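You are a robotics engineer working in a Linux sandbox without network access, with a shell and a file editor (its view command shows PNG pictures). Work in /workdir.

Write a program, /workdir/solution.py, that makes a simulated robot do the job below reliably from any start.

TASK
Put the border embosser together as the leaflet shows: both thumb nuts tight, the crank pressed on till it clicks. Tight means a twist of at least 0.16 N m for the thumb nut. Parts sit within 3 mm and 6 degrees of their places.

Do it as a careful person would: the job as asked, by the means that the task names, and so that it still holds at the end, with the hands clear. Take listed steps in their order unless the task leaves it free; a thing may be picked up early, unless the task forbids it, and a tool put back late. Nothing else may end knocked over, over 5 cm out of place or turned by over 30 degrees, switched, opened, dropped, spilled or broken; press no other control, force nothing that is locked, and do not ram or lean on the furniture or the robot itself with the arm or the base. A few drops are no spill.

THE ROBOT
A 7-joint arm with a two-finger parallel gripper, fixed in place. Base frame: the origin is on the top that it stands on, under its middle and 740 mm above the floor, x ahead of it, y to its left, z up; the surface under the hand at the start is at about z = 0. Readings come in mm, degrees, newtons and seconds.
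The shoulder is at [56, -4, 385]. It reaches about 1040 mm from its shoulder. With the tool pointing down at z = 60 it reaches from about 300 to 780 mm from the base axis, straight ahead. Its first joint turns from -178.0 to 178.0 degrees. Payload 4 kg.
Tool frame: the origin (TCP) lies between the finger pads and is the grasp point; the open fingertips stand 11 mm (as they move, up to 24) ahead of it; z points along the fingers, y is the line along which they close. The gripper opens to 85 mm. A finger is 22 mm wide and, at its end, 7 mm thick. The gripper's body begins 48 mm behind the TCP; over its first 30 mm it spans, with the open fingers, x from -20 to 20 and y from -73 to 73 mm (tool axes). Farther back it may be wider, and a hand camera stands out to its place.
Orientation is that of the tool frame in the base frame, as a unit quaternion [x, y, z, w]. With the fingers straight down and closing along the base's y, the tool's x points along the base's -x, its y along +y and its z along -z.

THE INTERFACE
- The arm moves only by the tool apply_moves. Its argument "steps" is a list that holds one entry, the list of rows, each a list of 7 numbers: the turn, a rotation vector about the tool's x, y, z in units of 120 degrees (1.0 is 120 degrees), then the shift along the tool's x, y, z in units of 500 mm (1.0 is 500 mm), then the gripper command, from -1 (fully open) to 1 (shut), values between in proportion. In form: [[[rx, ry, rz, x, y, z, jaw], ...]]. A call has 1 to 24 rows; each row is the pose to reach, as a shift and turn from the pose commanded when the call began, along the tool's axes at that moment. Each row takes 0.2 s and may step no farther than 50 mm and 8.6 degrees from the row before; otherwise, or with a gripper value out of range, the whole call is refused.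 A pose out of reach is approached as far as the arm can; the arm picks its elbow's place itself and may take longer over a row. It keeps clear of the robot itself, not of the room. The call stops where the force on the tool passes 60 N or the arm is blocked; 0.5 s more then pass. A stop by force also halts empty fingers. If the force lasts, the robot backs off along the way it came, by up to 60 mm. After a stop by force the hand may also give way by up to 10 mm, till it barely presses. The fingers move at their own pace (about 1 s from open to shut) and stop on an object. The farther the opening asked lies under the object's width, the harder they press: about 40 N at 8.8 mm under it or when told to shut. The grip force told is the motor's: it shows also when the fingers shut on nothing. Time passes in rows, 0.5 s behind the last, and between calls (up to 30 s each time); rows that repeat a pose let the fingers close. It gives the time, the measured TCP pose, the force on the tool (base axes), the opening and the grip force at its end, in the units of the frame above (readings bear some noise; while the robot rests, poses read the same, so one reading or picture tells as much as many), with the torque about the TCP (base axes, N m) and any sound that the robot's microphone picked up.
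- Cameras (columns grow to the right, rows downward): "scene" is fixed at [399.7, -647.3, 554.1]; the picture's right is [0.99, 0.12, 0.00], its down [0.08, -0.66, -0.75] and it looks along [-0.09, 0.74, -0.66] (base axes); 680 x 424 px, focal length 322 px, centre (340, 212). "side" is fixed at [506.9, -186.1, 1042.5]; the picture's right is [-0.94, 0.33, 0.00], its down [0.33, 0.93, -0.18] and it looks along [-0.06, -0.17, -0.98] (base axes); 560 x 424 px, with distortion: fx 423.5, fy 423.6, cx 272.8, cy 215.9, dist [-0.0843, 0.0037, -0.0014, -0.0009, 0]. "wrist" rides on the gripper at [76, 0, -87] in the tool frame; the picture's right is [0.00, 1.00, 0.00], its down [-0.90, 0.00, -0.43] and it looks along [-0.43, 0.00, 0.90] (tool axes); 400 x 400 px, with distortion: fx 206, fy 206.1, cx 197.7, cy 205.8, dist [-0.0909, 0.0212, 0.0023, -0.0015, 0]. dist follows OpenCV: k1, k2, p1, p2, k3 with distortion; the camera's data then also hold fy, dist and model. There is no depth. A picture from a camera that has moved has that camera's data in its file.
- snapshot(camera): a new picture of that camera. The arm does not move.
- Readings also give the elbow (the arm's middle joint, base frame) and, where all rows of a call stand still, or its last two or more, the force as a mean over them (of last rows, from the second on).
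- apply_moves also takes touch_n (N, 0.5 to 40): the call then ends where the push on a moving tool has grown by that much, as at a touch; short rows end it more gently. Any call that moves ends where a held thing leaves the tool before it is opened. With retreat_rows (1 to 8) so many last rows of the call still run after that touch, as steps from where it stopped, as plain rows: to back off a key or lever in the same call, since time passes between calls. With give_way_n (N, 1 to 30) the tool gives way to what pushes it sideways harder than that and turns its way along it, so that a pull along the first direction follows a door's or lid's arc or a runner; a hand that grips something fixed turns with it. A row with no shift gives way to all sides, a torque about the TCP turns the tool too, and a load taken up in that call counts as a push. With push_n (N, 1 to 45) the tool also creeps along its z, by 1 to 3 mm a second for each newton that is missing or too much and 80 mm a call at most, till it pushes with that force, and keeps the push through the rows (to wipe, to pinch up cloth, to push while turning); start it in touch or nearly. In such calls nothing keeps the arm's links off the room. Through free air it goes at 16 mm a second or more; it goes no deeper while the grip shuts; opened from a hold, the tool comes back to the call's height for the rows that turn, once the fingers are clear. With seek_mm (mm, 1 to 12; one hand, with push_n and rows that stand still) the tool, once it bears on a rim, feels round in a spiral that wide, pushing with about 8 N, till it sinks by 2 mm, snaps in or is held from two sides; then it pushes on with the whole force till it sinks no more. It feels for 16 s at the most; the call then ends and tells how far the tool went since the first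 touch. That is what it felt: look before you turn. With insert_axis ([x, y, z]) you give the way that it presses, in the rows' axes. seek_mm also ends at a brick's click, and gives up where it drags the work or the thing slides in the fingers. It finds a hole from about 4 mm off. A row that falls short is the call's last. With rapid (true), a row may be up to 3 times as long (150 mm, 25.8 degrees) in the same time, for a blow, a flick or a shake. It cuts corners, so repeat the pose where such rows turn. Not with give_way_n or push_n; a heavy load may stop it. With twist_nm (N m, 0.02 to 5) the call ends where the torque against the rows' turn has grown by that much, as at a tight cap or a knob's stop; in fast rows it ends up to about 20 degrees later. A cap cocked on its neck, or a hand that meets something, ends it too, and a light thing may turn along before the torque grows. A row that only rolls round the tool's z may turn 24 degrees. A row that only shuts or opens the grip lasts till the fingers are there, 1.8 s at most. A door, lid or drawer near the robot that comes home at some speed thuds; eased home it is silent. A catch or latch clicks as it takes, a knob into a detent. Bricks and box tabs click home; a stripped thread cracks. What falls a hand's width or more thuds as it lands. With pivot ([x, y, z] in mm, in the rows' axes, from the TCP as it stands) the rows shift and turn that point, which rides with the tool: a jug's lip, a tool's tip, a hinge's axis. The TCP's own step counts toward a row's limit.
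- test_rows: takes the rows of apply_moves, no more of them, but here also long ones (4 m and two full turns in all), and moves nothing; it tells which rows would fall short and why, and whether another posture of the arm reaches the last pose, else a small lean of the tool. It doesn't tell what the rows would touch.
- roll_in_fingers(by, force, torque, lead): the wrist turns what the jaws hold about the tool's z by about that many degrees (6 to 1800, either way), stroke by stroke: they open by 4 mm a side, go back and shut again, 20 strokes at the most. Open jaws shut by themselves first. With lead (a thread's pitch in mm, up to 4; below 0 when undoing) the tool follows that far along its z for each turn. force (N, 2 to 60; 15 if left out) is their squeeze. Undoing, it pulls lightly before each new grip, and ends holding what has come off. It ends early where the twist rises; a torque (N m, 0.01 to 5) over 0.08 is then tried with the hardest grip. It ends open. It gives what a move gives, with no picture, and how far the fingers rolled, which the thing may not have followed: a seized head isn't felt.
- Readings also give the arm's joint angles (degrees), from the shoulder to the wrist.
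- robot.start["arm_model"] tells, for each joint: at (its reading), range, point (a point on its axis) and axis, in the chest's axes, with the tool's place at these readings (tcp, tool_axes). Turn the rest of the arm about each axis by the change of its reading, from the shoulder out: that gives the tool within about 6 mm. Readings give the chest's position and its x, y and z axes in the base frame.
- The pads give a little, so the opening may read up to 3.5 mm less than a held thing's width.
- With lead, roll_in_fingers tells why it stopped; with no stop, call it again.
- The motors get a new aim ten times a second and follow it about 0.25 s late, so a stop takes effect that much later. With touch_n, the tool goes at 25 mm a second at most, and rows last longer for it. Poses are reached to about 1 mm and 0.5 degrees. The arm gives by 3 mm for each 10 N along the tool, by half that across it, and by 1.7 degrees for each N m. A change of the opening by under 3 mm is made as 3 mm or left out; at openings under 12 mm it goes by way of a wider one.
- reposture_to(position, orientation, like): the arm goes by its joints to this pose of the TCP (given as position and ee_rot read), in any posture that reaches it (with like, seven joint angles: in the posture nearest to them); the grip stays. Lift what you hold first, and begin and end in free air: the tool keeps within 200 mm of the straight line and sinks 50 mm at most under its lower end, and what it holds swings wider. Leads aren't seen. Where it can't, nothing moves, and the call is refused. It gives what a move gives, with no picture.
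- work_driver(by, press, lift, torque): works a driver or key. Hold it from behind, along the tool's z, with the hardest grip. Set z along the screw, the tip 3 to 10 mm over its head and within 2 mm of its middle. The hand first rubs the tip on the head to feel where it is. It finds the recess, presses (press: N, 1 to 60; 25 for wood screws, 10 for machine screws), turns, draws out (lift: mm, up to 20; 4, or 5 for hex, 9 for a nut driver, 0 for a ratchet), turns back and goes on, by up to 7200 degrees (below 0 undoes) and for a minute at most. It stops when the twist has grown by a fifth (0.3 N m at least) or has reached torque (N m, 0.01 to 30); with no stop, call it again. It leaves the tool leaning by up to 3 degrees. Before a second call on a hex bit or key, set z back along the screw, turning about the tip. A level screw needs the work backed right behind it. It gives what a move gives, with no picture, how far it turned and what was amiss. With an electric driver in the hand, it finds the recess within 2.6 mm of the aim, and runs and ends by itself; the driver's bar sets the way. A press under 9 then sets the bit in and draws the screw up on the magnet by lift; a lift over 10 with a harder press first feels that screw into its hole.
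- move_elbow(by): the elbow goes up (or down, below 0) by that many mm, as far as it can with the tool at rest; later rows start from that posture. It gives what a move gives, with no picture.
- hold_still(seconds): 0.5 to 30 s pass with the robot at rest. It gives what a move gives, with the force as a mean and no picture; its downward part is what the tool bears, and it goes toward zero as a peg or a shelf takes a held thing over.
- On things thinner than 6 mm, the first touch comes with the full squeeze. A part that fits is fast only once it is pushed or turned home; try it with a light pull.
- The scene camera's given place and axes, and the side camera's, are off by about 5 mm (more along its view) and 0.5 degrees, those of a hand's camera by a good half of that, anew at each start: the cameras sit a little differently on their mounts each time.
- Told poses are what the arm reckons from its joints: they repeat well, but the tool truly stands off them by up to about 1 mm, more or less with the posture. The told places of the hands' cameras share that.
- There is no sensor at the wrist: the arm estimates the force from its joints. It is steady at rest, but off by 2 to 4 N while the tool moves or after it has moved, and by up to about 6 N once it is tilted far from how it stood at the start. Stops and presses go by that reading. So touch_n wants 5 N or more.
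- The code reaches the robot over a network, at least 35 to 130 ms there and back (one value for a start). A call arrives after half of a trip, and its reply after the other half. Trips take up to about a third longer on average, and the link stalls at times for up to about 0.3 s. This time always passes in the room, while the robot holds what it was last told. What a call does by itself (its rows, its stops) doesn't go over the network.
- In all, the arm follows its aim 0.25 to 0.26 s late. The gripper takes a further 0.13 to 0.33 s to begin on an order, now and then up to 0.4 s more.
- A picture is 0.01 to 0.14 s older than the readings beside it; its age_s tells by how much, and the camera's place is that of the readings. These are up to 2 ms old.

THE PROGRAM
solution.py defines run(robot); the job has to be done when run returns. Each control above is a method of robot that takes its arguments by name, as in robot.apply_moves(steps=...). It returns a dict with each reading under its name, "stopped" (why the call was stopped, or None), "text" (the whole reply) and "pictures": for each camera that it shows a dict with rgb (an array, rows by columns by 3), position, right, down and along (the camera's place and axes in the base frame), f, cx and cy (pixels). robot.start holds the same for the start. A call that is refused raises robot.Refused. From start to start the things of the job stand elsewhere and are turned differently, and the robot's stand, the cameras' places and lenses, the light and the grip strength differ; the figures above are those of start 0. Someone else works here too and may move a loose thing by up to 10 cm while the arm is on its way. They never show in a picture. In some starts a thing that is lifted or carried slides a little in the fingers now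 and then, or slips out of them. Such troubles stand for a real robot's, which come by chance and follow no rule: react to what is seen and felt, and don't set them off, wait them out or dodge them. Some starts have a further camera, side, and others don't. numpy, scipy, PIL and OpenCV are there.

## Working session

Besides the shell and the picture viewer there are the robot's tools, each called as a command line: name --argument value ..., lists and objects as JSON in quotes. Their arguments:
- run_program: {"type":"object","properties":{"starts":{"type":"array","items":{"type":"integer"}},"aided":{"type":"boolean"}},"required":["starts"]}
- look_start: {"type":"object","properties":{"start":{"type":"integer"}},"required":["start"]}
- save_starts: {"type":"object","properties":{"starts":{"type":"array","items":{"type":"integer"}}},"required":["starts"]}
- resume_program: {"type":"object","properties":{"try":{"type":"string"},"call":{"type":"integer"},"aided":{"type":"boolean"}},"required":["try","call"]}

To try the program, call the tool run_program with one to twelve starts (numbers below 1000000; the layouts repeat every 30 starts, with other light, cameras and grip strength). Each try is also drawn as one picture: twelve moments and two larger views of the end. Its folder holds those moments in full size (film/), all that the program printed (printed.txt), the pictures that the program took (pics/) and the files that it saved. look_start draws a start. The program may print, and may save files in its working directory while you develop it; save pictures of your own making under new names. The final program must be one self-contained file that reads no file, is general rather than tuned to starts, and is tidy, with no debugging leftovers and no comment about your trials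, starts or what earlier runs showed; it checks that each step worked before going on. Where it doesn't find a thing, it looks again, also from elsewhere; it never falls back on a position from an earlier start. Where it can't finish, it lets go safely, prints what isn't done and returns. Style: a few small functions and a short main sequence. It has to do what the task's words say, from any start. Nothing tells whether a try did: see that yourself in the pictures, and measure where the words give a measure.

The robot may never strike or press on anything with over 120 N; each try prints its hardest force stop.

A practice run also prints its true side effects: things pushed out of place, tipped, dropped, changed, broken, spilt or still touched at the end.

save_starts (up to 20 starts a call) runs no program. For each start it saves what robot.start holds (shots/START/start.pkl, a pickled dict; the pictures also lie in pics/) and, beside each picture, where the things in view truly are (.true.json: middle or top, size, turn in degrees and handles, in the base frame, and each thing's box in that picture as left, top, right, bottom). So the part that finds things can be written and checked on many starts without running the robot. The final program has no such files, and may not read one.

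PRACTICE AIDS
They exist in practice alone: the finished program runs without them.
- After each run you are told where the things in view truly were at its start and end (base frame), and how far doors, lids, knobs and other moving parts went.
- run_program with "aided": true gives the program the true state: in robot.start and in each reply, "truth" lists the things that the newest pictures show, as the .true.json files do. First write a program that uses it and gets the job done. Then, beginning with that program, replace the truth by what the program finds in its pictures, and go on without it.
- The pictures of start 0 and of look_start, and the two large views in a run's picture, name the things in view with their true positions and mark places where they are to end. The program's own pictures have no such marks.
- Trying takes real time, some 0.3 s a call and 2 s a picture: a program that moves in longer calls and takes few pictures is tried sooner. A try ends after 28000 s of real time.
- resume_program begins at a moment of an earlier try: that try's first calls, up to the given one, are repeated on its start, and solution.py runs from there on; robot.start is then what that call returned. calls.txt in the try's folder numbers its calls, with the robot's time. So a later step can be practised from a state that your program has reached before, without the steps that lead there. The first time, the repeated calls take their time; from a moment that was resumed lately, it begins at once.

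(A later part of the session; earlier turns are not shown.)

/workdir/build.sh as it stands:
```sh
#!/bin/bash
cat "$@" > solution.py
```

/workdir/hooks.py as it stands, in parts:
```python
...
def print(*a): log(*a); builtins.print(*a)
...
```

run_program --starts '[194,195,196,199,201,204,206,207,208,198,190,187]' --aided false

```text
start 194: the program ran to its end; ended at 1238 s after 624 calls; force stops 0; side effects: none; picture: runs/034_start194/film.png
truly, at the start (base frame, mm): bronze bush middle [182.0, -303.0, 16.0], turned -148.0 degrees; bronze bush middle [322.0, -238.0, 16.0], turned 35.0 degrees; bronze bush middle [291.0, -438.0, 9.0], turned 26.0 degrees; bronze bush middle [609.0, -280.0, 16.0], turned 70.0 degrees; brass pattern roller middle [238.0, -137.0, 51.0], turned 115.0 degrees; rubber roller middle [648.0, -154.0, 42.0], turned -61.0 degrees; strip guide middle [220.0, -190.0, 34.0], turned -20.0 degrees; spacer sleeve middle [225.0, -270.0, 31.0], turned 0.0 degrees; strip guide middle [730.0, -190.0, 34.0], turned 20.0 degrees; spacer sleeve middle [725.0, -270.0, 31.0], turned 0.0 degrees; bridge plate middle [475.0, -332.0, 22.0], turned 0.0 degrees; thumb nut middle [167.0, -167.0, 15.0], turned 165.0 degrees; thumb nut middle [726.0, -314.0, 15.0], turned 115.0 degrees; hand crank middle [437.0, -395.0, 17.0], turned 36.0 degrees; embosser base middle [475.0, -230.0, 50.0], turned 0.0 degrees; border embosser board middle [475.0, -280.0, 13.0], turned 0.0 degrees
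truly, at the end (base frame, mm): bronze bush middle [460.0, -231.0, 79.0], turned -102.0 degrees; bronze bush middle [460.0, -230.0, 25.0], turned 54.0 degrees; bronze bush middle [490.0, -230.0, 25.0], turned 53.0 degrees; bronze bush middle [490.0, -230.0, 79.0], turned 67.0 degrees; brass pattern roller middle [490.0, -230.0, 60.0], turned 144.0 degrees; rubber roller middle [460.0, -231.0, 51.0], turned -76.0 degrees; strip guide middle [475.0, -201.0, 42.0], turned 0.0 degrees; spacer sleeve middle [537.0, -230.0, 47.0], turned 29.0 degrees; strip guide middle [475.0, -259.0, 42.0], turned -1.0 degrees; spacer sleeve middle [413.0, -230.0, 47.0], turned -15.0 degrees; bridge plate middle [475.0, -230.0, 74.0], turned 0.0 degrees; thumb nut middle [413.0, -230.0, 85.0], turned 58.0 degrees; thumb nut middle [537.0, -230.0, 85.0], turned -21.0 degrees; hand crank middle [509.0, -230.0, 113.0], turned 0.0 degrees; embosser base middle [475.0, -230.0, 50.0], turned 0.0 degrees; border embosser board middle [475.0, -280.0, 13.0], turned 0.0 degrees

start 195: the program ran to its end; ended at 1374 s after 711 calls; force stops 0; side effects: none; picture: runs/034_start195/film.png
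truly, at the start (base frame, mm): bronze bush middle [729.0, 240.0, 16.0], turned -111.0 degrees; bronze bush middle [131.0, 308.0, 16.0], turned 4.0 degrees; bronze bush middle [600.0, 400.0, 16.0], turned -52.0 degrees; bronze bush middle [558.0, 386.0, 16.0], turned 100.0 degrees; brass pattern roller middle [415.0, 132.0, 51.0], turned -177.0 degrees; rubber roller middle [363.0, 89.0, 18.0], turned 17.0 degrees; strip guide middle [680.0, 190.0, 34.0], turned 160.0 degrees; spacer sleeve middle [675.0, 270.0, 31.0], turned 180.0 degrees; strip guide middle [170.0, 190.0, 34.0], turned -160.0 degrees; spacer sleeve middle [175.0, 270.0, 31.0], turned 180.0 degrees; bridge plate middle [425.0, 332.0, 22.0], turned 180.0 degrees; thumb nut middle [541.0, 309.0, 15.0], turned 2.0 degrees; thumb nut middle [285.0, 333.0, 15.0], turned 92.0 degrees; hand crank middle [411.0, 414.0, 17.0], turned -2.0 degrees; border embosser board middle [425.0, 280.0, 13.0], turned 180.0 degrees; embosser base middle [425.0, 230.0, 50.0], turned 180.0 degrees
truly, at the end (base frame, mm): bronze bush middle [411.0, 231.0, 79.0], turned -97.0 degrees; bronze bush middle [441.0, 230.0, 25.0], turned -56.0 degrees; bronze bush middle [441.0, 231.0, 79.0], turned -52.0 degrees; bronze bush middle [410.0, 231.0, 25.0], turned 85.0 degrees; brass pattern roller middle [410.0, 231.0, 60.0], turned -176.0 degrees; rubber roller middle [441.0, 231.0, 51.0], turned -112.0 degrees; strip guide middle [426.0, 202.0, 42.0], turned 180.0 degrees; spacer sleeve middle [487.0, 231.0, 47.0], turned -180.0 degrees; strip guide middle [425.0, 260.0, 42.0], turned 0.0 degrees; spacer sleeve middle [363.0, 231.0, 47.0], turned 149.0 degrees; bridge plate middle [426.0, 231.0, 74.0], turned 180.0 degrees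; thumb nut middle [363.0, 230.0, 85.0], turned -128.0 degrees; thumb nut middle [487.0, 230.0, 85.0], turned -71.0 degrees; hand crank middle [391.0, 231.0, 113.0], turned -179.0 degrees; embosser base middle [425.0, 230.0, 50.0], turned 180.0 degrees; border embosser board middle [425.0, 280.0, 13.0], turned 180.0 degrees

start 196: the program ran to its end; ended at 1626 s after 920 calls; force stops 0; side effects: none; picture: runs/034_start196/film.png
truly, at the start (base frame, mm): bronze bush middle [698.0, -36.0, 16.0], turned 0.0 degrees; bronze bush middle [612.0, 84.0, 16.0], turned 150.0 degrees; bronze bush middle [793.0, -80.0, 16.0], turned -150.0 degrees; bronze bush middle [548.0, 216.0, 10.0], turned 139.0 degrees; brass pattern roller middle [473.0, -124.0, 51.0], turned 141.0 degrees; rubber roller middle [367.0, -15.0, 42.0], turned -154.0 degrees; strip guide middle [615.0, -205.0, 34.0], turned 115.0 degrees; spacer sleeve middle [668.0, -145.0, 31.0], turned 135.0 degrees; strip guide middle [254.0, 156.0, 34.0], turned 155.0 degrees; spacer sleeve middle [315.0, 209.0, 31.0], turned 135.0 degrees; bridge plate middle [535.0, 76.0, 22.0], turned 135.0 degrees; thumb nut middle [623.0, -282.0, 15.0], turned -91.0 degrees; thumb nut middle [234.0, 261.0, 15.0], turned 62.0 degrees; hand crank middle [632.0, -68.0, 17.0], turned 138.0 degrees; border embosser board middle [498.0, 39.0, 13.0], turned 135.0 degrees; embosser base middle [463.0, 4.0, 50.0], turned 135.0 degrees
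truly, at the end (base frame, mm): bronze bush middle [475.0, -7.0, 25.0], turned -4.0 degrees; bronze bush middle [454.0, 14.0, 79.0], turned 132.0 degrees; bronze bush middle [453.0, 14.0, 25.0], turned -179.0 degrees; bronze bush middle [475.0, -7.0, 79.0], turned 163.0 degrees; brass pattern roller middle [453.0, 15.0, 60.0], turned 125.0 degrees; rubber roller middle [475.0, -7.0, 51.0], turned -154.0 degrees; strip guide middle [484.0, 25.0, 42.0], turned 135.0 degrees; spacer sleeve middle [507.0, -40.0, 47.0], turned 150.0 degrees; strip guide middle [443.0, -16.0, 42.0], turned 136.0 degrees; spacer sleeve middle [420.0, 48.0, 47.0], turned 90.0 degrees; bridge plate middle [464.0, 4.0, 74.0], turned 135.0 degrees; thumb nut middle [420.0, 48.0, 85.0], turned 171.0 degrees; thumb nut middle [507.0, -40.0, 85.0], turned -130.0 degrees; hand crank middle [439.0, 28.0, 113.0], turned 136.0 degrees; embosser base middle [464.0, 4.0, 50.0], turned 135.0 degrees; border embosser board middle [499.0, 39.0, 13.0], turned 135.0 degrees

start 199: the program ran to its end; ended at 1441 s after 757 calls; force stops 0; side effects: none; picture: runs/034_start199/film.png
truly, at the start (base frame, mm): bronze bush middle [229.0, -238.0, 16.0], turned -89.0 degrees; bronze bush middle [684.0, 110.0, 16.0], turned 114.0 degrees; bronze bush middle [598.0, -94.0, 16.0], turned 68.0 degrees; bronze bush middle [534.0, 38.0, 16.0], turned -11.0 degrees; brass pattern roller middle [240.0, -102.0, 51.0], turned -37.0 degrees; rubber roller middle [430.0, 82.0, 42.0], turned -62.0 degrees; strip guide middle [219.0, -191.0, 34.0], turned 25.0 degrees; spacer sleeve middle [279.0, -244.0, 31.0], turned 45.0 degrees; strip guide middle [580.0, 170.0, 34.0], turned 65.0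 degrees; spacer sleeve middle [633.0, 110.0, 31.0], turned 45.0 degrees; bridge plate middle [500.0, -111.0, 22.0], turned 45.0 degrees; thumb nut middle [397.0, -219.0, 15.0], turned -62.0 degrees; thumb nut middle [771.0, 13.0, 12.0], turned 164.0 degrees; hand crank middle [410.0, -341.0, 13.0], turned -122.0 degrees; border embosser leaflet middle [305.0, 208.0, 133.0], turned 34.0 degrees; embosser base middle [428.0, -39.0, 50.0], turned 45.0 degrees
truly, at the end (base frame, mm): bronze bush middle [439.0, -28.0, 79.0], turned -12.0 degrees; bronze bush middle [418.0, -50.0, 79.0], turned 99.0 degrees; bronze bush middle [439.0, -28.0, 25.0], turned 96.0 degrees; bronze bush middle [417.0, -50.0, 25.0], turned -11.0 degrees; brass pattern roller middle [439.0, -28.0, 60.0], turned 23.0 degrees; rubber roller middle [417.0, -50.0, 51.0], turned -77.0 degrees; strip guide middle [449.0, -59.0, 42.0], turned 46.0 degrees; spacer sleeve middle [384.0, -83.0, 47.0], turned 90.0 degrees; strip guide middle [407.0, -19.0, 42.0], turned 45.0 degrees; spacer sleeve middle [472.0, 5.0, 47.0], turned 30.0 degrees; bridge plate middle [428.0, -39.0, 74.0], turned 45.0 degrees; thumb nut middle [384.0, -83.0, 85.0], turned -177.0 degrees; thumb nut middle [472.0, 5.0, 85.0], turned 62.0 degrees; hand crank middle [453.0, -15.0, 113.0], turned 45.0 degrees; embosser base middle [428.0, -39.0, 50.0], turned 45.0 degrees; border embosser board middle [463.0, -74.0, 13.0], turned 45.0 degrees

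start 201: the program ran to its end; ended at 1475 s after 773 calls; force stops 0; side effects: none; picture: runs/034_start201/film.png
truly, at the start (base frame, mm): bronze bush middle [762.0, 325.0, 16.0], turned -145.0 degrees; bronze bush middle [108.0, 248.0, 16.0], turned -80.0 degrees; bronze bush middle [532.0, 308.0, 16.0], turned 2.0 degrees; bronze bush middle [331.0, 405.0, 16.0], turned -47.0 degrees; brass pattern roller middle [645.0, 143.0, 51.0], turned 65.0 degrees; rubber roller middle [316.0, 186.0, 25.0], turned -128.0 degrees; strip guide middle [680.0, 190.0, 34.0], turned 160.0 degrees; spacer sleeve middle [675.0, 270.0, 31.0], turned 180.0 degrees; strip guide middle [170.0, 190.0, 34.0], turned -160.0 degrees; spacer sleeve middle [175.0, 270.0, 31.0], turned -180.0 degrees; bridge plate middle [425.0, 332.0, 22.0], turned 180.0 degrees; thumb nut middle [730.0, 133.0, 15.0], turned 150.0 degrees; thumb nut middle [241.0, 342.0, 15.0], turned -166.0 degrees; hand crank middle [587.0, 365.0, 17.0], turned 66.0 degrees; border embosser leaflet middle [451.0, -39.0, 133.0], turned 178.0 degrees
truly, at the end (base frame, mm): bronze bush middle [410.0, 231.0, 79.0], turned -147.0 degrees; bronze bush middle [441.0, 231.0, 79.0], turned -125.0 degrees; bronze bush middle [441.0, 230.0, 25.0], turned 2.0 degrees; bronze bush middle [410.0, 230.0, 25.0], turned -77.0 degrees; brass pattern roller middle [410.0, 231.0, 60.0], turned 65.0 degrees; rubber roller middle [441.0, 230.0, 51.0], turned 143.0 degrees; strip guide middle [425.0, 201.0, 42.0], turned -180.0 degrees; spacer sleeve middle [487.0, 230.0, 47.0], turned 180.0 degrees; strip guide middle [425.0, 259.0, 42.0], turned 0.0 degrees; spacer sleeve middle [363.0, 231.0, 47.0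], turned 149.0 degrees; bridge plate middle [425.0, 231.0, 74.0], turned 180.0 degrees; thumb nut middle [487.0, 230.0, 85.0], turned 29.0 degrees; thumb nut middle [363.0, 230.0, 85.0], turned 32.0 degrees; hand crank middle [391.0, 230.0, 113.0], turned -178.0 degrees; embosser base middle [425.0, 230.0, 50.0], turned 180.0 degrees; border embosser board middle [425.0, 280.0, 13.0], turned 180.0 degrees

start 204: the program ran to its end; ended at 1585 s after 1215 calls; force stops 0; side effects: none; picture: runs/034_start204/film.png
truly, at the start (base frame, mm): bronze bush middle [753.0, 326.0, 16.0], turned 34.0 degrees; bronze bush middle [129.0, 231.0, 16.0], turned -128.0 degrees; bronze bush middle [688.0, 364.0, 16.0], turned -43.0 degrees; bronze bush middle [128.0, 368.0, 16.0], turned -77.0 degrees; brass pattern roller middle [432.0, 154.0, 51.0], turned -91.0 degrees; rubber roller middle [293.0, 214.0, 42.0], turned 144.0 degrees; strip guide middle [680.0, 190.0, 34.0], turned 160.0 degrees; spacer sleeve middle [675.0, 270.0, 31.0], turned -180.0 degrees; strip guide middle [170.0, 190.0, 34.0], turned -160.0 degrees; spacer sleeve middle [175.0, 270.0, 31.0], turned -180.0 degrees; bridge plate middle [425.0, 332.0, 22.0], turned -180.0 degrees; thumb nut middle [634.0, 417.0, 15.0], turned 65.0 degrees; thumb nut middle [267.0, 402.0, 15.0], turned -166.0 degrees; hand crank middle [353.0, 411.0, 17.0], turned -59.0 degrees; border embosser board middle [425.0, 280.0, 13.0], turned -180.0 degrees; embosser base middle [425.0, 230.0, 50.0], turned -180.0 degrees
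truly, at the end (base frame, mm): bronze bush middle [410.0, 230.0, 25.0], turned 20.0 degrees; bronze bush middle [440.0, 230.0, 25.0], turned -157.0 degrees; bronze bush middle [688.0, 364.0, 16.0], turned -43.0 degrees; bronze bush middle [128.0, 368.0, 16.0], turned -77.0 degrees; brass pattern roller middle [352.0, 72.0, 15.0], turned -86.0 degrees; rubber roller middle [441.0, 231.0, 51.0], turned 129.0 degrees; strip guide middle [680.0, 190.0, 34.0], turned 160.0 degrees; spacer sleeve middle [675.0, 270.0, 31.0], turned -180.0 degrees; strip guide middle [170.0, 190.0, 34.0], turned -160.0 degrees; spacer sleeve middle [175.0, 270.0, 31.0], turned -180.0 degrees; bridge plate middle [425.0, 332.0, 22.0], turned -180.0 degrees; thumb nut middle [634.0, 417.0, 15.0], turned 65.0 degrees; thumb nut middle [267.0, 402.0, 15.0], turned -166.0 degrees; hand crank middle [353.0, 411.0, 17.0], turned -59.0 degrees; embosser base middle [425.0, 230.0, 50.0], turned -180.0 degrees; border embosser board middle [425.0, 280.0, 13.0], turned -180.0 degrees
The embosser is not finished: the brass roller is not in its place: there is no way to take the brass roller

start 206: the program ran to its end; ended at 1265 s after 641 calls; force stops 0; side effects: none; picture: runs/034_start206/film.png
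truly, at the start (base frame, mm): bronze bush middle [737.0, 151.0, 16.0], turned 43.0 degrees; bronze bush middle [163.0, 424.0, 16.0], turned -11.0 degrees; bronze bush middle [710.0, 418.0, 16.0], turned -124.0 degrees; bronze bush middle [355.0, 422.0, 16.0], turned 66.0 degrees; brass pattern roller middle [549.0, 180.0, 51.0], turned 143.0 degrees; rubber roller middle [269.0, 158.0, 42.0], turned 162.0 degrees; strip guide middle [680.0, 190.0, 34.0], turned 160.0 degrees; spacer sleeve middle [675.0, 270.0, 31.0], turned 180.0 degrees; strip guide middle [170.0, 190.0, 34.0], turned -160.0 degrees; spacer sleeve middle [175.0, 270.0, 31.0], turned 180.0 degrees; bridge plate middle [425.0, 332.0, 22.0], turned 180.0 degrees; thumb nut middle [610.0, 383.0, 15.0], turned -92.0 degrees; thumb nut middle [225.0, 387.0, 15.0], turned 38.0 degrees; hand crank middle [272.0, 438.0, 13.0], turned -22.0 degrees; border embosser leaflet middle [425.0, -36.0, 133.0], turned 175.0 degrees; embosser base middle [425.0, 230.0, 50.0], turned 180.0 degrees
truly, at the end (base frame, mm): bronze bush middle [410.0, 230.0, 25.0], turned 58.0 degrees; bronze bush middle [440.0, 230.0, 25.0], turned -56.0 degrees; bronze bush middle [410.0, 231.0, 79.0], turned -139.0 degrees; bronze bush middle [440.0, 230.0, 79.0], turned 36.0 degrees; brass pattern roller middle [410.0, 230.0, 60.0], turned 143.0 degrees; rubber roller middle [440.0, 230.0, 51.0], turned 162.0 degrees; strip guide middle [425.0, 201.0, 42.0], turned 180.0 degrees; spacer sleeve middle [487.0, 230.0, 47.0], turned 180.0 degrees; strip guide middle [425.0, 259.0, 42.0], turned 0.0 degrees; spacer sleeve middle [363.0, 230.0, 47.0], turned 149.0 degrees; bridge plate middle [425.0, 231.0, 74.0], turned 180.0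 degrees; thumb nut middle [363.0, 230.0, 85.0], turned 154.0 degrees; thumb nut middle [487.0, 230.0, 85.0], turned -116.0 degrees; hand crank middle [391.0, 231.0, 113.0], turned 180.0 degrees; embosser base middle [425.0, 230.0, 50.0], turned 180.0 degrees; border embosser board middle [425.0, 280.0, 13.0], turned 180.0 degrees

start 207: the program ran to its end; ended at 1390 s after 741 calls; force stops 0; side effects: none; picture: runs/034_start207/film.png
truly, at the start (base frame, mm): bronze bush middle [224.0, 202.0, 16.0], turned 160.0 degrees; bronze bush middle [664.0, 106.0, 16.0], turned 54.0 degrees; bronze bush middle [537.0, -72.0, 16.0], turned 102.0 degrees; bronze bush middle [483.0, -50.0, 16.0], turned 165.0 degrees; brass pattern roller middle [402.0, 203.0, 51.0], turned -29.0 degrees; rubber roller middle [668.0, 212.0, 42.0], turned -25.0 degrees; strip guide middle [270.0, 160.0, 34.0], turned -20.0 degrees; spacer sleeve middle [275.0, 80.0, 31.0], turned 0.0 degrees; strip guide middle [780.0, 160.0, 34.0], turned 20.0 degrees; spacer sleeve middle [775.0, 80.0, 31.0], turned 0.0 degrees; bridge plate middle [525.0, 18.0, 22.0], turned 0.0 degrees; thumb nut middle [605.0, -56.0, 15.0], turned 141.0 degrees; thumb nut middle [768.0, -76.0, 15.0], turned -45.0 degrees; hand crank middle [393.0, 0.0, 17.0], turned -129.0 degrees; border embosser leaflet middle [612.0, 371.0, 133.0], turned -7.0 degrees; embosser base middle [525.0, 120.0, 50.0], turned 0.0 degrees
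truly, at the end (base frame, mm): bronze bush middle [541.0, 120.0, 25.0], turned 100.0 degrees; bronze bush middle [511.0, 120.0, 79.0], turned 54.0 degrees; bronze bush middle [510.0, 120.0, 25.0], turned 82.0 degrees; bronze bush middle [541.0, 120.0, 79.0], turned -173.0 degrees; brass pattern roller middle [541.0, 120.0, 60.0], turned -59.0 degrees; rubber roller middle [510.0, 120.0, 51.0], turned -26.0 degrees; strip guide middle [525.0, 149.0, 42.0], turned 0.0 degrees; spacer sleeve middle [588.0, 120.0, 47.0], turned 0.0 degrees; strip guide middle [525.0, 91.0, 42.0], turned 180.0 degrees; spacer sleeve middle [464.0, 120.0, 47.0], turned 15.0 degrees; bridge plate middle [526.0, 120.0, 74.0], turned 0.0 degrees; thumb nut middle [587.0, 120.0, 85.0], turned 29.0 degrees; thumb nut middle [463.0, 120.0, 85.0], turned -162.0 degrees; hand crank middle [560.0, 120.0, 113.0], turned -1.0 degrees; embosser base middle [525.0, 120.0, 50.0], turned 0.0 degrees; border embosser board middle [525.0, 70.0, 13.0], turned 0.0 degrees

start 208: the program ran to its end; ended at 1409 s after 708 calls; force stops 0; side effects: none; picture: runs/034_start208/film.png
truly, at the start (base frame, mm): bronze bush middle [762.0, 282.0, 8.0], turned -173.0 degrees; bronze bush middle [110.0, 282.0, 16.0], turned -126.0 degrees; bronze bush middle [504.0, 477.0, 16.0], turned -93.0 degrees; bronze bush middle [155.0, 385.0, 16.0], turned 147.0 degrees; brass pattern roller middle [500.0, 229.0, 51.0], turned 142.0 degrees; rubber roller middle [249.0, 189.0, 42.0], turned 36.0 degrees; strip guide middle [630.0, 240.0, 34.0], turned 160.0 degrees; spacer sleeve middle [625.0, 320.0, 31.0], turned 180.0 degrees; strip guide middle [120.0, 240.0, 34.0], turned -160.0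 degrees; spacer sleeve middle [125.0, 320.0, 31.0], turned 180.0 degrees; bridge plate middle [375.0, 382.0, 22.0], turned 180.0 degrees; thumb nut middle [672.0, 293.0, 15.0], turned -36.0 degrees; thumb nut middle [229.0, 427.0, 15.0], turned -7.0 degrees; hand crank middle [412.0, 440.0, 17.0], turned -176.0 degrees; border embosser board middle [375.0, 330.0, 13.0], turned 180.0 degrees; embosser base middle [375.0, 280.0, 50.0], turned 180.0 degrees
truly, at the end (base frame, mm): bronze bush middle [360.0, 281.0, 79.0], turned -99.0 degrees; bronze bush middle [391.0, 280.0, 25.0], turned -156.0 degrees; bronze bush middle [360.0, 280.0, 25.0], turned -108.0 degrees; bronze bush middle [391.0, 280.0, 79.0], turned 117.0 degrees; brass pattern roller middle [360.0, 281.0, 60.0], turned 141.0 degrees; rubber roller middle [391.0, 280.0, 51.0], turned 35.0 degrees; strip guide middle [375.0, 251.0, 42.0], turned 180.0 degrees; spacer sleeve middle [437.0, 280.0, 47.0], turned -180.0 degrees; strip guide middle [375.0, 310.0, 42.0], turned -180.0 degrees; spacer sleeve middle [313.0, 280.0, 47.0], turned 150.0 degrees; bridge plate middle [376.0, 280.0, 74.0], turned -180.0 degrees; thumb nut middle [437.0, 280.0, 85.0], turned -164.0 degrees; thumb nut middle [313.0, 280.0, 85.0], turned -174.0 degrees; hand crank middle [341.0, 281.0, 113.0], turned 179.0 degrees; embosser base middle [375.0, 280.0, 50.0], turned 180.0 degrees; border embosser board middle [375.0, 330.0, 13.0], turned 180.0 degrees

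start 198: the program ran to its end; ended at 1375 s after 694 calls; force stops 0; side effects: none; picture: runs/034_start198/film.png
truly, at the start (base frame, mm): bronze bush middle [607.0, 227.0, 16.0], turned 165.0 degrees; bronze bush middle [327.0, 408.0, 16.0], turned 104.0 degrees; bronze bush middle [730.0, 192.0, 16.0], turned -39.0 degrees; bronze bush middle [171.0, 343.0, 16.0], turned 123.0 degrees; brass pattern roller middle [647.0, -9.0, 43.0], turned 9.0 degrees; rubber roller middle [376.0, 141.0, 42.0], turned -35.0 degrees; strip guide middle [680.0, 190.0, 34.0], turned 160.0 degrees; spacer sleeve middle [675.0, 270.0, 31.0], turned -180.0 degrees; strip guide middle [170.0, 190.0, 34.0], turned -160.0 degrees; spacer sleeve middle [175.0, 270.0, 31.0], turned 180.0 degrees; bridge plate middle [425.0, 332.0, 22.0], turned 180.0 degrees; thumb nut middle [718.0, 343.0, 15.0], turned 1.0 degrees; thumb nut middle [441.0, 412.0, 15.0], turned -98.0 degrees; hand crank middle [511.0, 398.0, 17.0], turned 161.0 degrees; border embosser leaflet middle [381.0, -3.0, 133.0], turned 178.0 degrees
truly, at the end (base frame, mm): bronze bush middle [410.0, 231.0, 79.0], turned 133.0 degrees; bronze bush middle [410.0, 231.0, 25.0], turned 75.0 degrees; bronze bush middle [441.0, 231.0, 25.0], turned -24.0 degrees; bronze bush middle [441.0, 231.0, 79.0], turned 78.0 degrees; brass pattern roller middle [410.0, 231.0, 60.0], turned -22.0 degrees; rubber roller middle [441.0, 231.0, 51.0], turned -36.0 degrees; strip guide middle [426.0, 201.0, 42.0], turned 180.0 degrees; spacer sleeve middle [488.0, 231.0, 47.0], turned -180.0 degrees; strip guide middle [425.0, 259.0, 42.0], turned 0.0 degrees; spacer sleeve middle [363.0, 230.0, 47.0],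 turned 150.0 degrees; bridge plate middle [426.0, 231.0, 74.0], turned 180.0 degrees; thumb nut middle [363.0, 231.0, 85.0], turned -137.0 degrees; thumb nut middle [487.0, 230.0, 85.0], turned 115.0 degrees; hand crank middle [391.0, 231.0, 113.0], turned -179.0 degrees; embosser base middle [425.0, 230.0, 50.0], turned 180.0 degrees; border embosser board middle [425.0, 280.0, 13.0], turned 180.0 degrees

start 190: the program ran to its end; ended at 1456 s after 752 calls; force stops 0; side effects: none; picture: runs/034_start190/film.png
truly, at the start (base frame, mm): bronze bush middle [289.0, 306.0, 16.0], turned 169.0 degrees; bronze bush middle [363.0, 375.0, 16.0], turned -82.0 degrees; bronze bush middle [577.0, 274.0, 16.0], turned 95.0 degrees; bronze bush middle [471.0, 465.0, 8.0], turned -172.0 degrees; brass pattern roller middle [287.0, 184.0, 51.0], turned -119.0 degrees; rubber roller middle [570.0, 146.0, 42.0], turned -45.0 degrees; strip guide middle [680.0, 190.0, 34.0], turned 160.0 degrees; spacer sleeve middle [675.0, 270.0, 31.0], turned 180.0 degrees; strip guide middle [170.0, 190.0, 34.0], turned -160.0 degrees; spacer sleeve middle [175.0, 270.0, 31.0], turned 180.0 degrees; bridge plate middle [425.0, 332.0, 22.0], turned 180.0 degrees; thumb nut middle [744.0, 240.0, 15.0], turned 164.0 degrees; thumb nut middle [339.0, 426.0, 15.0], turned 90.0 degrees; hand crank middle [559.0, 434.0, 16.0], turned 33.0 degrees; border embosser board middle [425.0, 280.0, 13.0], turned 180.0 degrees; embosser base middle [425.0, 230.0, 50.0], turned 180.0 degrees
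truly, at the end (base frame, mm): bronze bush middle [409.0, 230.0, 25.0], turned 142.0 degrees; bronze bush middle [439.0, 230.0, 79.0], turned -98.0 degrees; bronze bush middle [439.0, 229.0, 25.0], turned 97.0 degrees; bronze bush middle [409.0, 230.0, 79.0], turned 49.0 degrees; brass pattern roller middle [409.0, 230.0, 60.0], turned -149.0 degrees; rubber roller middle [439.0, 230.0, 51.0], turned -27.0 degrees; strip guide middle [423.0, 201.0, 42.0], turned 179.0 degrees; spacer sleeve middle [485.0, 228.0, 47.0], turned 179.0 degrees; strip guide middle [425.0, 258.0, 42.0], turned -1.0 degrees; spacer sleeve middle [362.0, 230.0, 47.0], turned 164.0 degrees; bridge plate middle [424.0, 230.0, 74.0], turned 179.0 degrees; thumb nut middle [362.0, 230.0, 85.0], turned 66.0 degrees; thumb nut middle [486.0, 228.0, 85.0], turned -69.0 degrees; hand crank middle [390.0, 231.0, 113.0], turned 178.0 degrees; embosser base middle [424.0, 229.0, 50.0], turned 179.0 degrees; border embosser board middle [425.0, 280.0, 13.0], turned 180.0 degrees

start 187: the program ran to its end; ended at 1421 s after 747 calls; force stops 0; side effects: none; picture: runs/034_start187/film.png
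truly, at the start (base frame, mm): bronze bush middle [669.0, 206.0, 16.0], turned -4.0 degrees; bronze bush middle [268.0, 369.0, 16.0], turned -9.0 degrees; bronze bush middle [721.0, 294.0, 16.0], turned 26.0 degrees; bronze bush middle [40.0, 376.0, 16.0], turned 160.0 degrees; brass pattern roller middle [573.0, 223.0, 51.0], turned -170.0 degrees; rubber roller middle [488.0, 221.0, 42.0], turned 13.0 degrees; strip guide middle [630.0, 240.0, 34.0], turned 160.0 degrees; spacer sleeve middle [625.0, 320.0, 31.0], turned -180.0 degrees; strip guide middle [120.0, 240.0, 34.0], turned -160.0 degrees; spacer sleeve middle [125.0, 320.0, 31.0], turned 180.0 degrees; bridge plate middle [375.0, 382.0, 22.0], turned -180.0 degrees; thumb nut middle [412.0, 479.0, 15.0], turned -158.0 degrees; thumb nut middle [57.0, 320.0, 15.0], turned 161.0 degrees; hand crank middle [162.0, 455.0, 17.0], turned -55.0 degrees; border embosser leaflet middle [429.0, 8.0, 133.0], turned -166.0 degrees; embosser base middle [375.0, 280.0, 50.0], turned -180.0 degrees
truly, at the end (base frame, mm): bronze bush middle [361.0, 281.0, 79.0], turned 11.0 degrees; bronze bush middle [360.0, 280.0, 25.0], turned -25.0 degrees; bronze bush middle [391.0, 280.0, 25.0], turned 40.0 degrees; bronze bush middle [391.0, 280.0, 79.0], turned 114.0 degrees; brass pattern roller middle [361.0, 280.0, 60.0], turned -170.0 degrees; rubber roller middle [391.0, 280.0, 51.0], turned 27.0 degrees; strip guide middle [376.0, 309.0, 42.0], turned 180.0 degrees; spacer sleeve middle [437.0, 281.0, 47.0], turned 180.0 degrees; strip guide middle [375.0, 251.0, 42.0], turned 0.0 degrees; spacer sleeve middle [313.0, 280.0, 47.0], turned 149.0 degrees; bridge plate middle [376.0, 280.0, 74.0], turned -180.0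 degrees; thumb nut middle [437.0, 280.0, 85.0], turned 39.0 degrees; thumb nut middle [313.0, 280.0, 85.0], turned -14.0 degrees; hand crank middle [341.0, 280.0, 113.0], turned -179.0 degrees; embosser base middle [375.0, 280.0, 50.0], turned -180.0 degrees; border embosser board middle [375.0, 330.0, 13.0], turned 180.0 degrees
```

View /workdir/runs/034_start204/film.png

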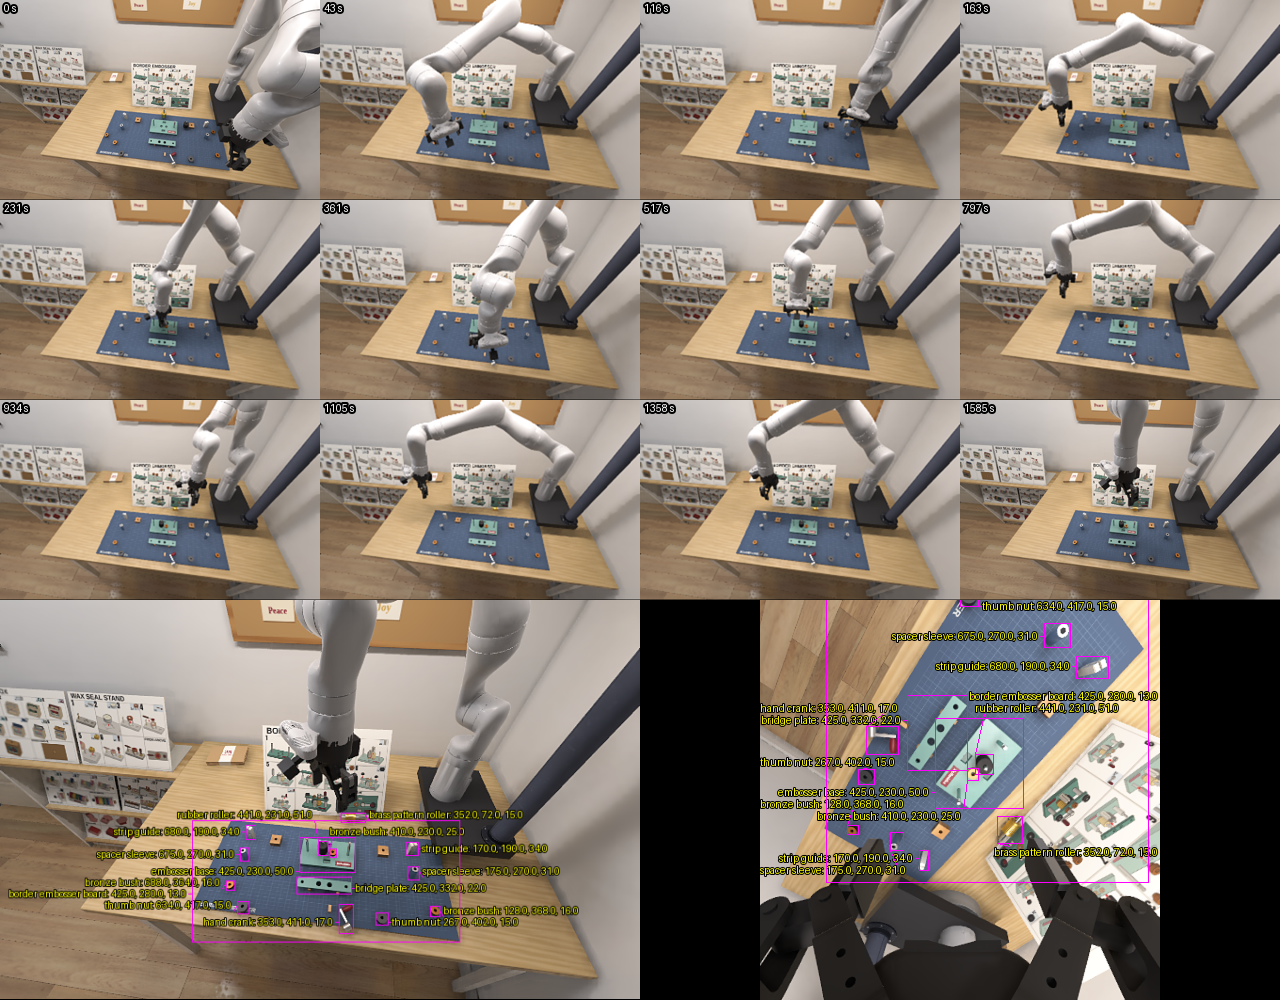

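```bash
cd /workdir; cp solution.py old/solution_034.py; ls runs/034_start204; ls runs/034_start204/pics | wc -l; sed -n '150,215p' runs/034_start204/calls.txt | cut -c1-160; cat runs/034_start204/printed.txt | head
```

```text
calls.txt
film
film.png
pics
printed.txt
solution.py
596
150 220.0 s apply_moves
151 220.2 s test_rows
152 223.4 s apply_moves
153 226.1 s apply_moves
154 227.2 s hold_still
155 227.4 s snapshot
156 230.7 s apply_moves
157 231.9 s apply_moves
158 233.6 s apply_moves
159 233.8 s test_rows
160 236.2 s apply_moves
161 237.4 s hold_still
162 237.5 s snapshot
163 237.7 s test_rows
164 239.3 s apply_moves
165 240.4 s hold_still
166 240.6 s snapshot
167 241.7 s test_rows
168 243.4 s apply_moves
169 244.7 s hold_still
170 244.8 s snapshot
171 245.0 s test_rows
172 246.7 s apply_moves
173 247.8 s hold_still
174 248.0 s snapshot
175 250.8 s test_rows
176 252.5 s apply_moves
177 253.7 s hold_still
178 253.9 s snapshot
179 255.4 s apply_moves
180 258.3 s apply_moves
181 259.6 s apply_moves
182 260.7 s apply_moves
183 260.8 s test_rows
184 262.3 s apply_moves
185 263.8 s apply_moves
186 265.2 s apply_moves
187 265.5 s test_rows
188 268.1 s apply_moves
189 269.3 s hold_still
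190 269.4 s snapshot
191 269.6 s test_rows
192 271.4 s apply_moves
193 272.6 s hold_still
194 272.7 s snapshot
195 273.9 s test_rows
196 276.9 s apply_moves
197 278.1 s hold_still
198 278.2 s snapshot
199 278.5 s test_rows
200 280.6 s apply_moves
201 281.7 s hold_still
202 281.8 s snapshot
203 282.2 s test_rows
204 284.5 s apply_moves
205 285.6 s hold_still
206 285.7 s snapshot
207 286.0 s test_rows
208 288.4 s apply_moves
209 289.5 s hold_still
210 289.7 s snapshot
211 289.9 s test_rows
212 292.8 s apply_moves
213 293.9 s hold_still
214 294.1 s snapshot
215 294.3 s test_rows
The embosser is not finished: the brass roller is not in its place: there is no way to take the brass roller
```

```bash
cd /workdir && ls runs/034_start204/pics | sed -n '60,100p' | grep png | tr '\n' ' '; ls runs/034_start204/film; python3 - <<'E'
import cv2,glob,numpy as np
fs=sorted(glob.glob('/workdir/runs/034_start204/pics/*wrist.png'))
print([f.split('/')[-1] for f in fs[36:48]])
E
```

```text
1023_wrist.png 1027_wrist.png 1031_wrist.png 1035_wrist.png 1039_wrist.png 1043_wrist.png 1047_wrist.png 1052_wrist.png 1056_wrist.png 1060_wrist.png 1064_wrist.png 1068_wrist.png 1072_wrist.png 1076_wrist.png 1080_wrist.png 1084_wrist.png 1088_wrist.png 108_wrist.png 1092_wrist.png 1096_wrist.png 1100_wrist.png 00_0s.png
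01_43s.png
02_116s.png
03_163s.png
04_231s.png
05_361s.png
06_517s.png
07_797s.png
08_934s.png
09_1105s.png
10_1358s.png
11_1585s.png
['1060_wrist.png', '1064_wrist.png', '1068_wrist.png', '1072_wrist.png', '1076_wrist.png', '1080_wrist.png', '1084_wrist.png', '1088_wrist.png', '108_wrist.png', '1092_wrist.png', '1096_wrist.png', '1100_wrist.png']
```

```bash
cd /workdir && python3 - <<'E'
import cv2,glob,numpy as np
fs=sorted(glob.glob('/workdir/runs/034_start204/pics/*wrist.png'),key=lambda f:int(f.split('/')[-1].split('_')[0]))
fs=[f for f in fs if 170<=int(f.split('/')[-1].split('_')[0])<=200][:8]
ims=[]
for f in fs:
    im=cv2.imread(f); cv2.putText(im,f.split('/')[-1],(3,14),0,.5,(0,255,255)); ims.append(im)
ims+=[ims[0]*0]*(-len(ims)%4)
cv2.imwrite('v/a.png',np.vstack([np.hstack(ims[k:k+4]) for k in range(0,len(ims),4)]))
E
./build.sh src/[a-w]_*.py hooks.py
```

```text
(no output)
```

View /workdir/v/a.png

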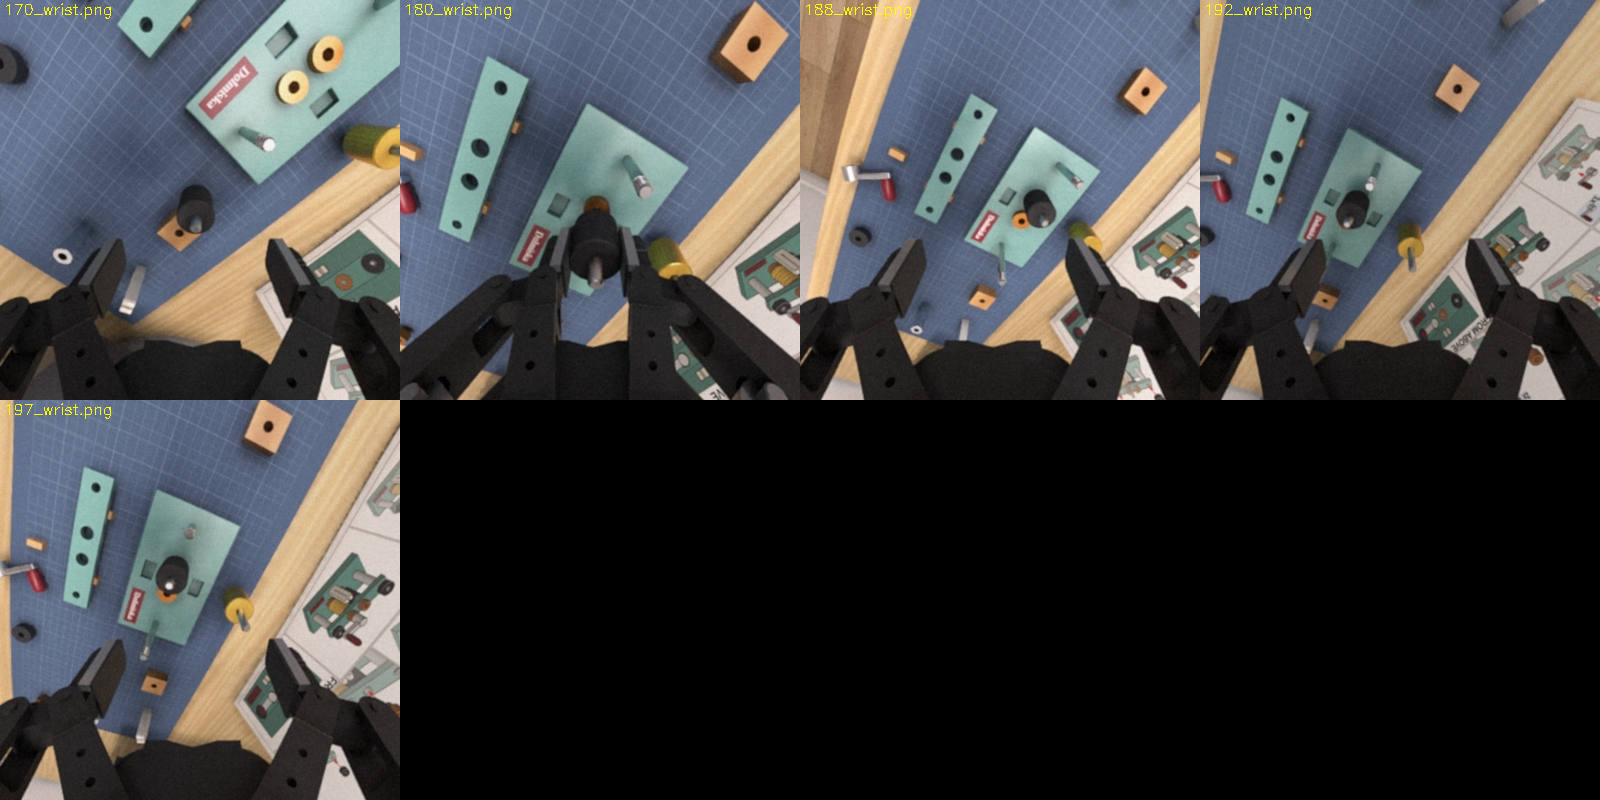

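```bash
cd /workdir && cat > pv.py <<'E'
import cv2,glob,numpy as np,sys
run,a,b=sys.argv[1],int(sys.argv[2]),int(sys.argv[3]); num=lambda f:int(f.split('/')[-1].split('_')[0])
fs=[f for f in sorted(glob.glob(run+'/pics/*wrist.png'),key=num) if a<=num(f)<=b][:8]
ims=[]
for f in fs:
    im=cv2.imread(f); cv2.putText(im,f.split('/')[-1],(3,14),0,.5,(0,255,255)); ims.append(im)
ims+=[ims[0]*0]*(-len(ims)%4)
cv2.imwrite('v/a.png',np.vstack([np.hstack(ims[k:k+4]) for k in range(0,len(ims),4)]))
E
python3 pv.py runs/034_start204 198 250; sed -n '196,250p' runs/034_start204/calls.txt | awk '{printf "%s %s %s; ", $1,$2,substr($4,1,5)}'
```

```text
196 276.9 apply; 197 278.1 hold_; 198 278.2 snaps; 199 278.5 test_; 200 280.6 apply; 201 281.7 hold_; 202 281.8 snaps; 203 282.2 test_; 204 284.5 apply; 205 285.6 hold_; 206 285.7 snaps; 207 286.0 test_; 208 288.4 apply; 209 289.5 hold_; 210 289.7 snaps; 211 289.9 test_; 212 292.8 apply; 213 293.9 hold_; 214 294.1 snaps; 215 294.3 test_; 216 296.5 apply; 217 297.7 hold_; 218 297.8 snaps; 219 298.1 test_; 220 300.8 apply; 221 301.9 hold_; 222 302.0 snaps; 223 302.2 test_; 224 304.5 apply; 225 305.6 hold_; 226 305.8 snaps; 227 306.1 test_; 228 308.3 apply; 229 309.4 hold_; 230 309.6 snaps; 231 309.8 test_; 232 311.8 apply; 233 313.0 hold_; 234 313.1 snaps; 235 321.2 test_; 236 325.4 apply; 237 326.6 hold_; 238 326.7 snaps; 239 326.9 test_; 240 328.7 apply; 241 329.9 hold_; 242 330.1 snaps; 243 331.3 test_; 244 332.8 apply; 245 333.9 hold_; 246 334.1 snaps; 247 334.2 test_; 248 336.1 apply; 249 337.2 hold_; 250 337.4 snaps; 
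```

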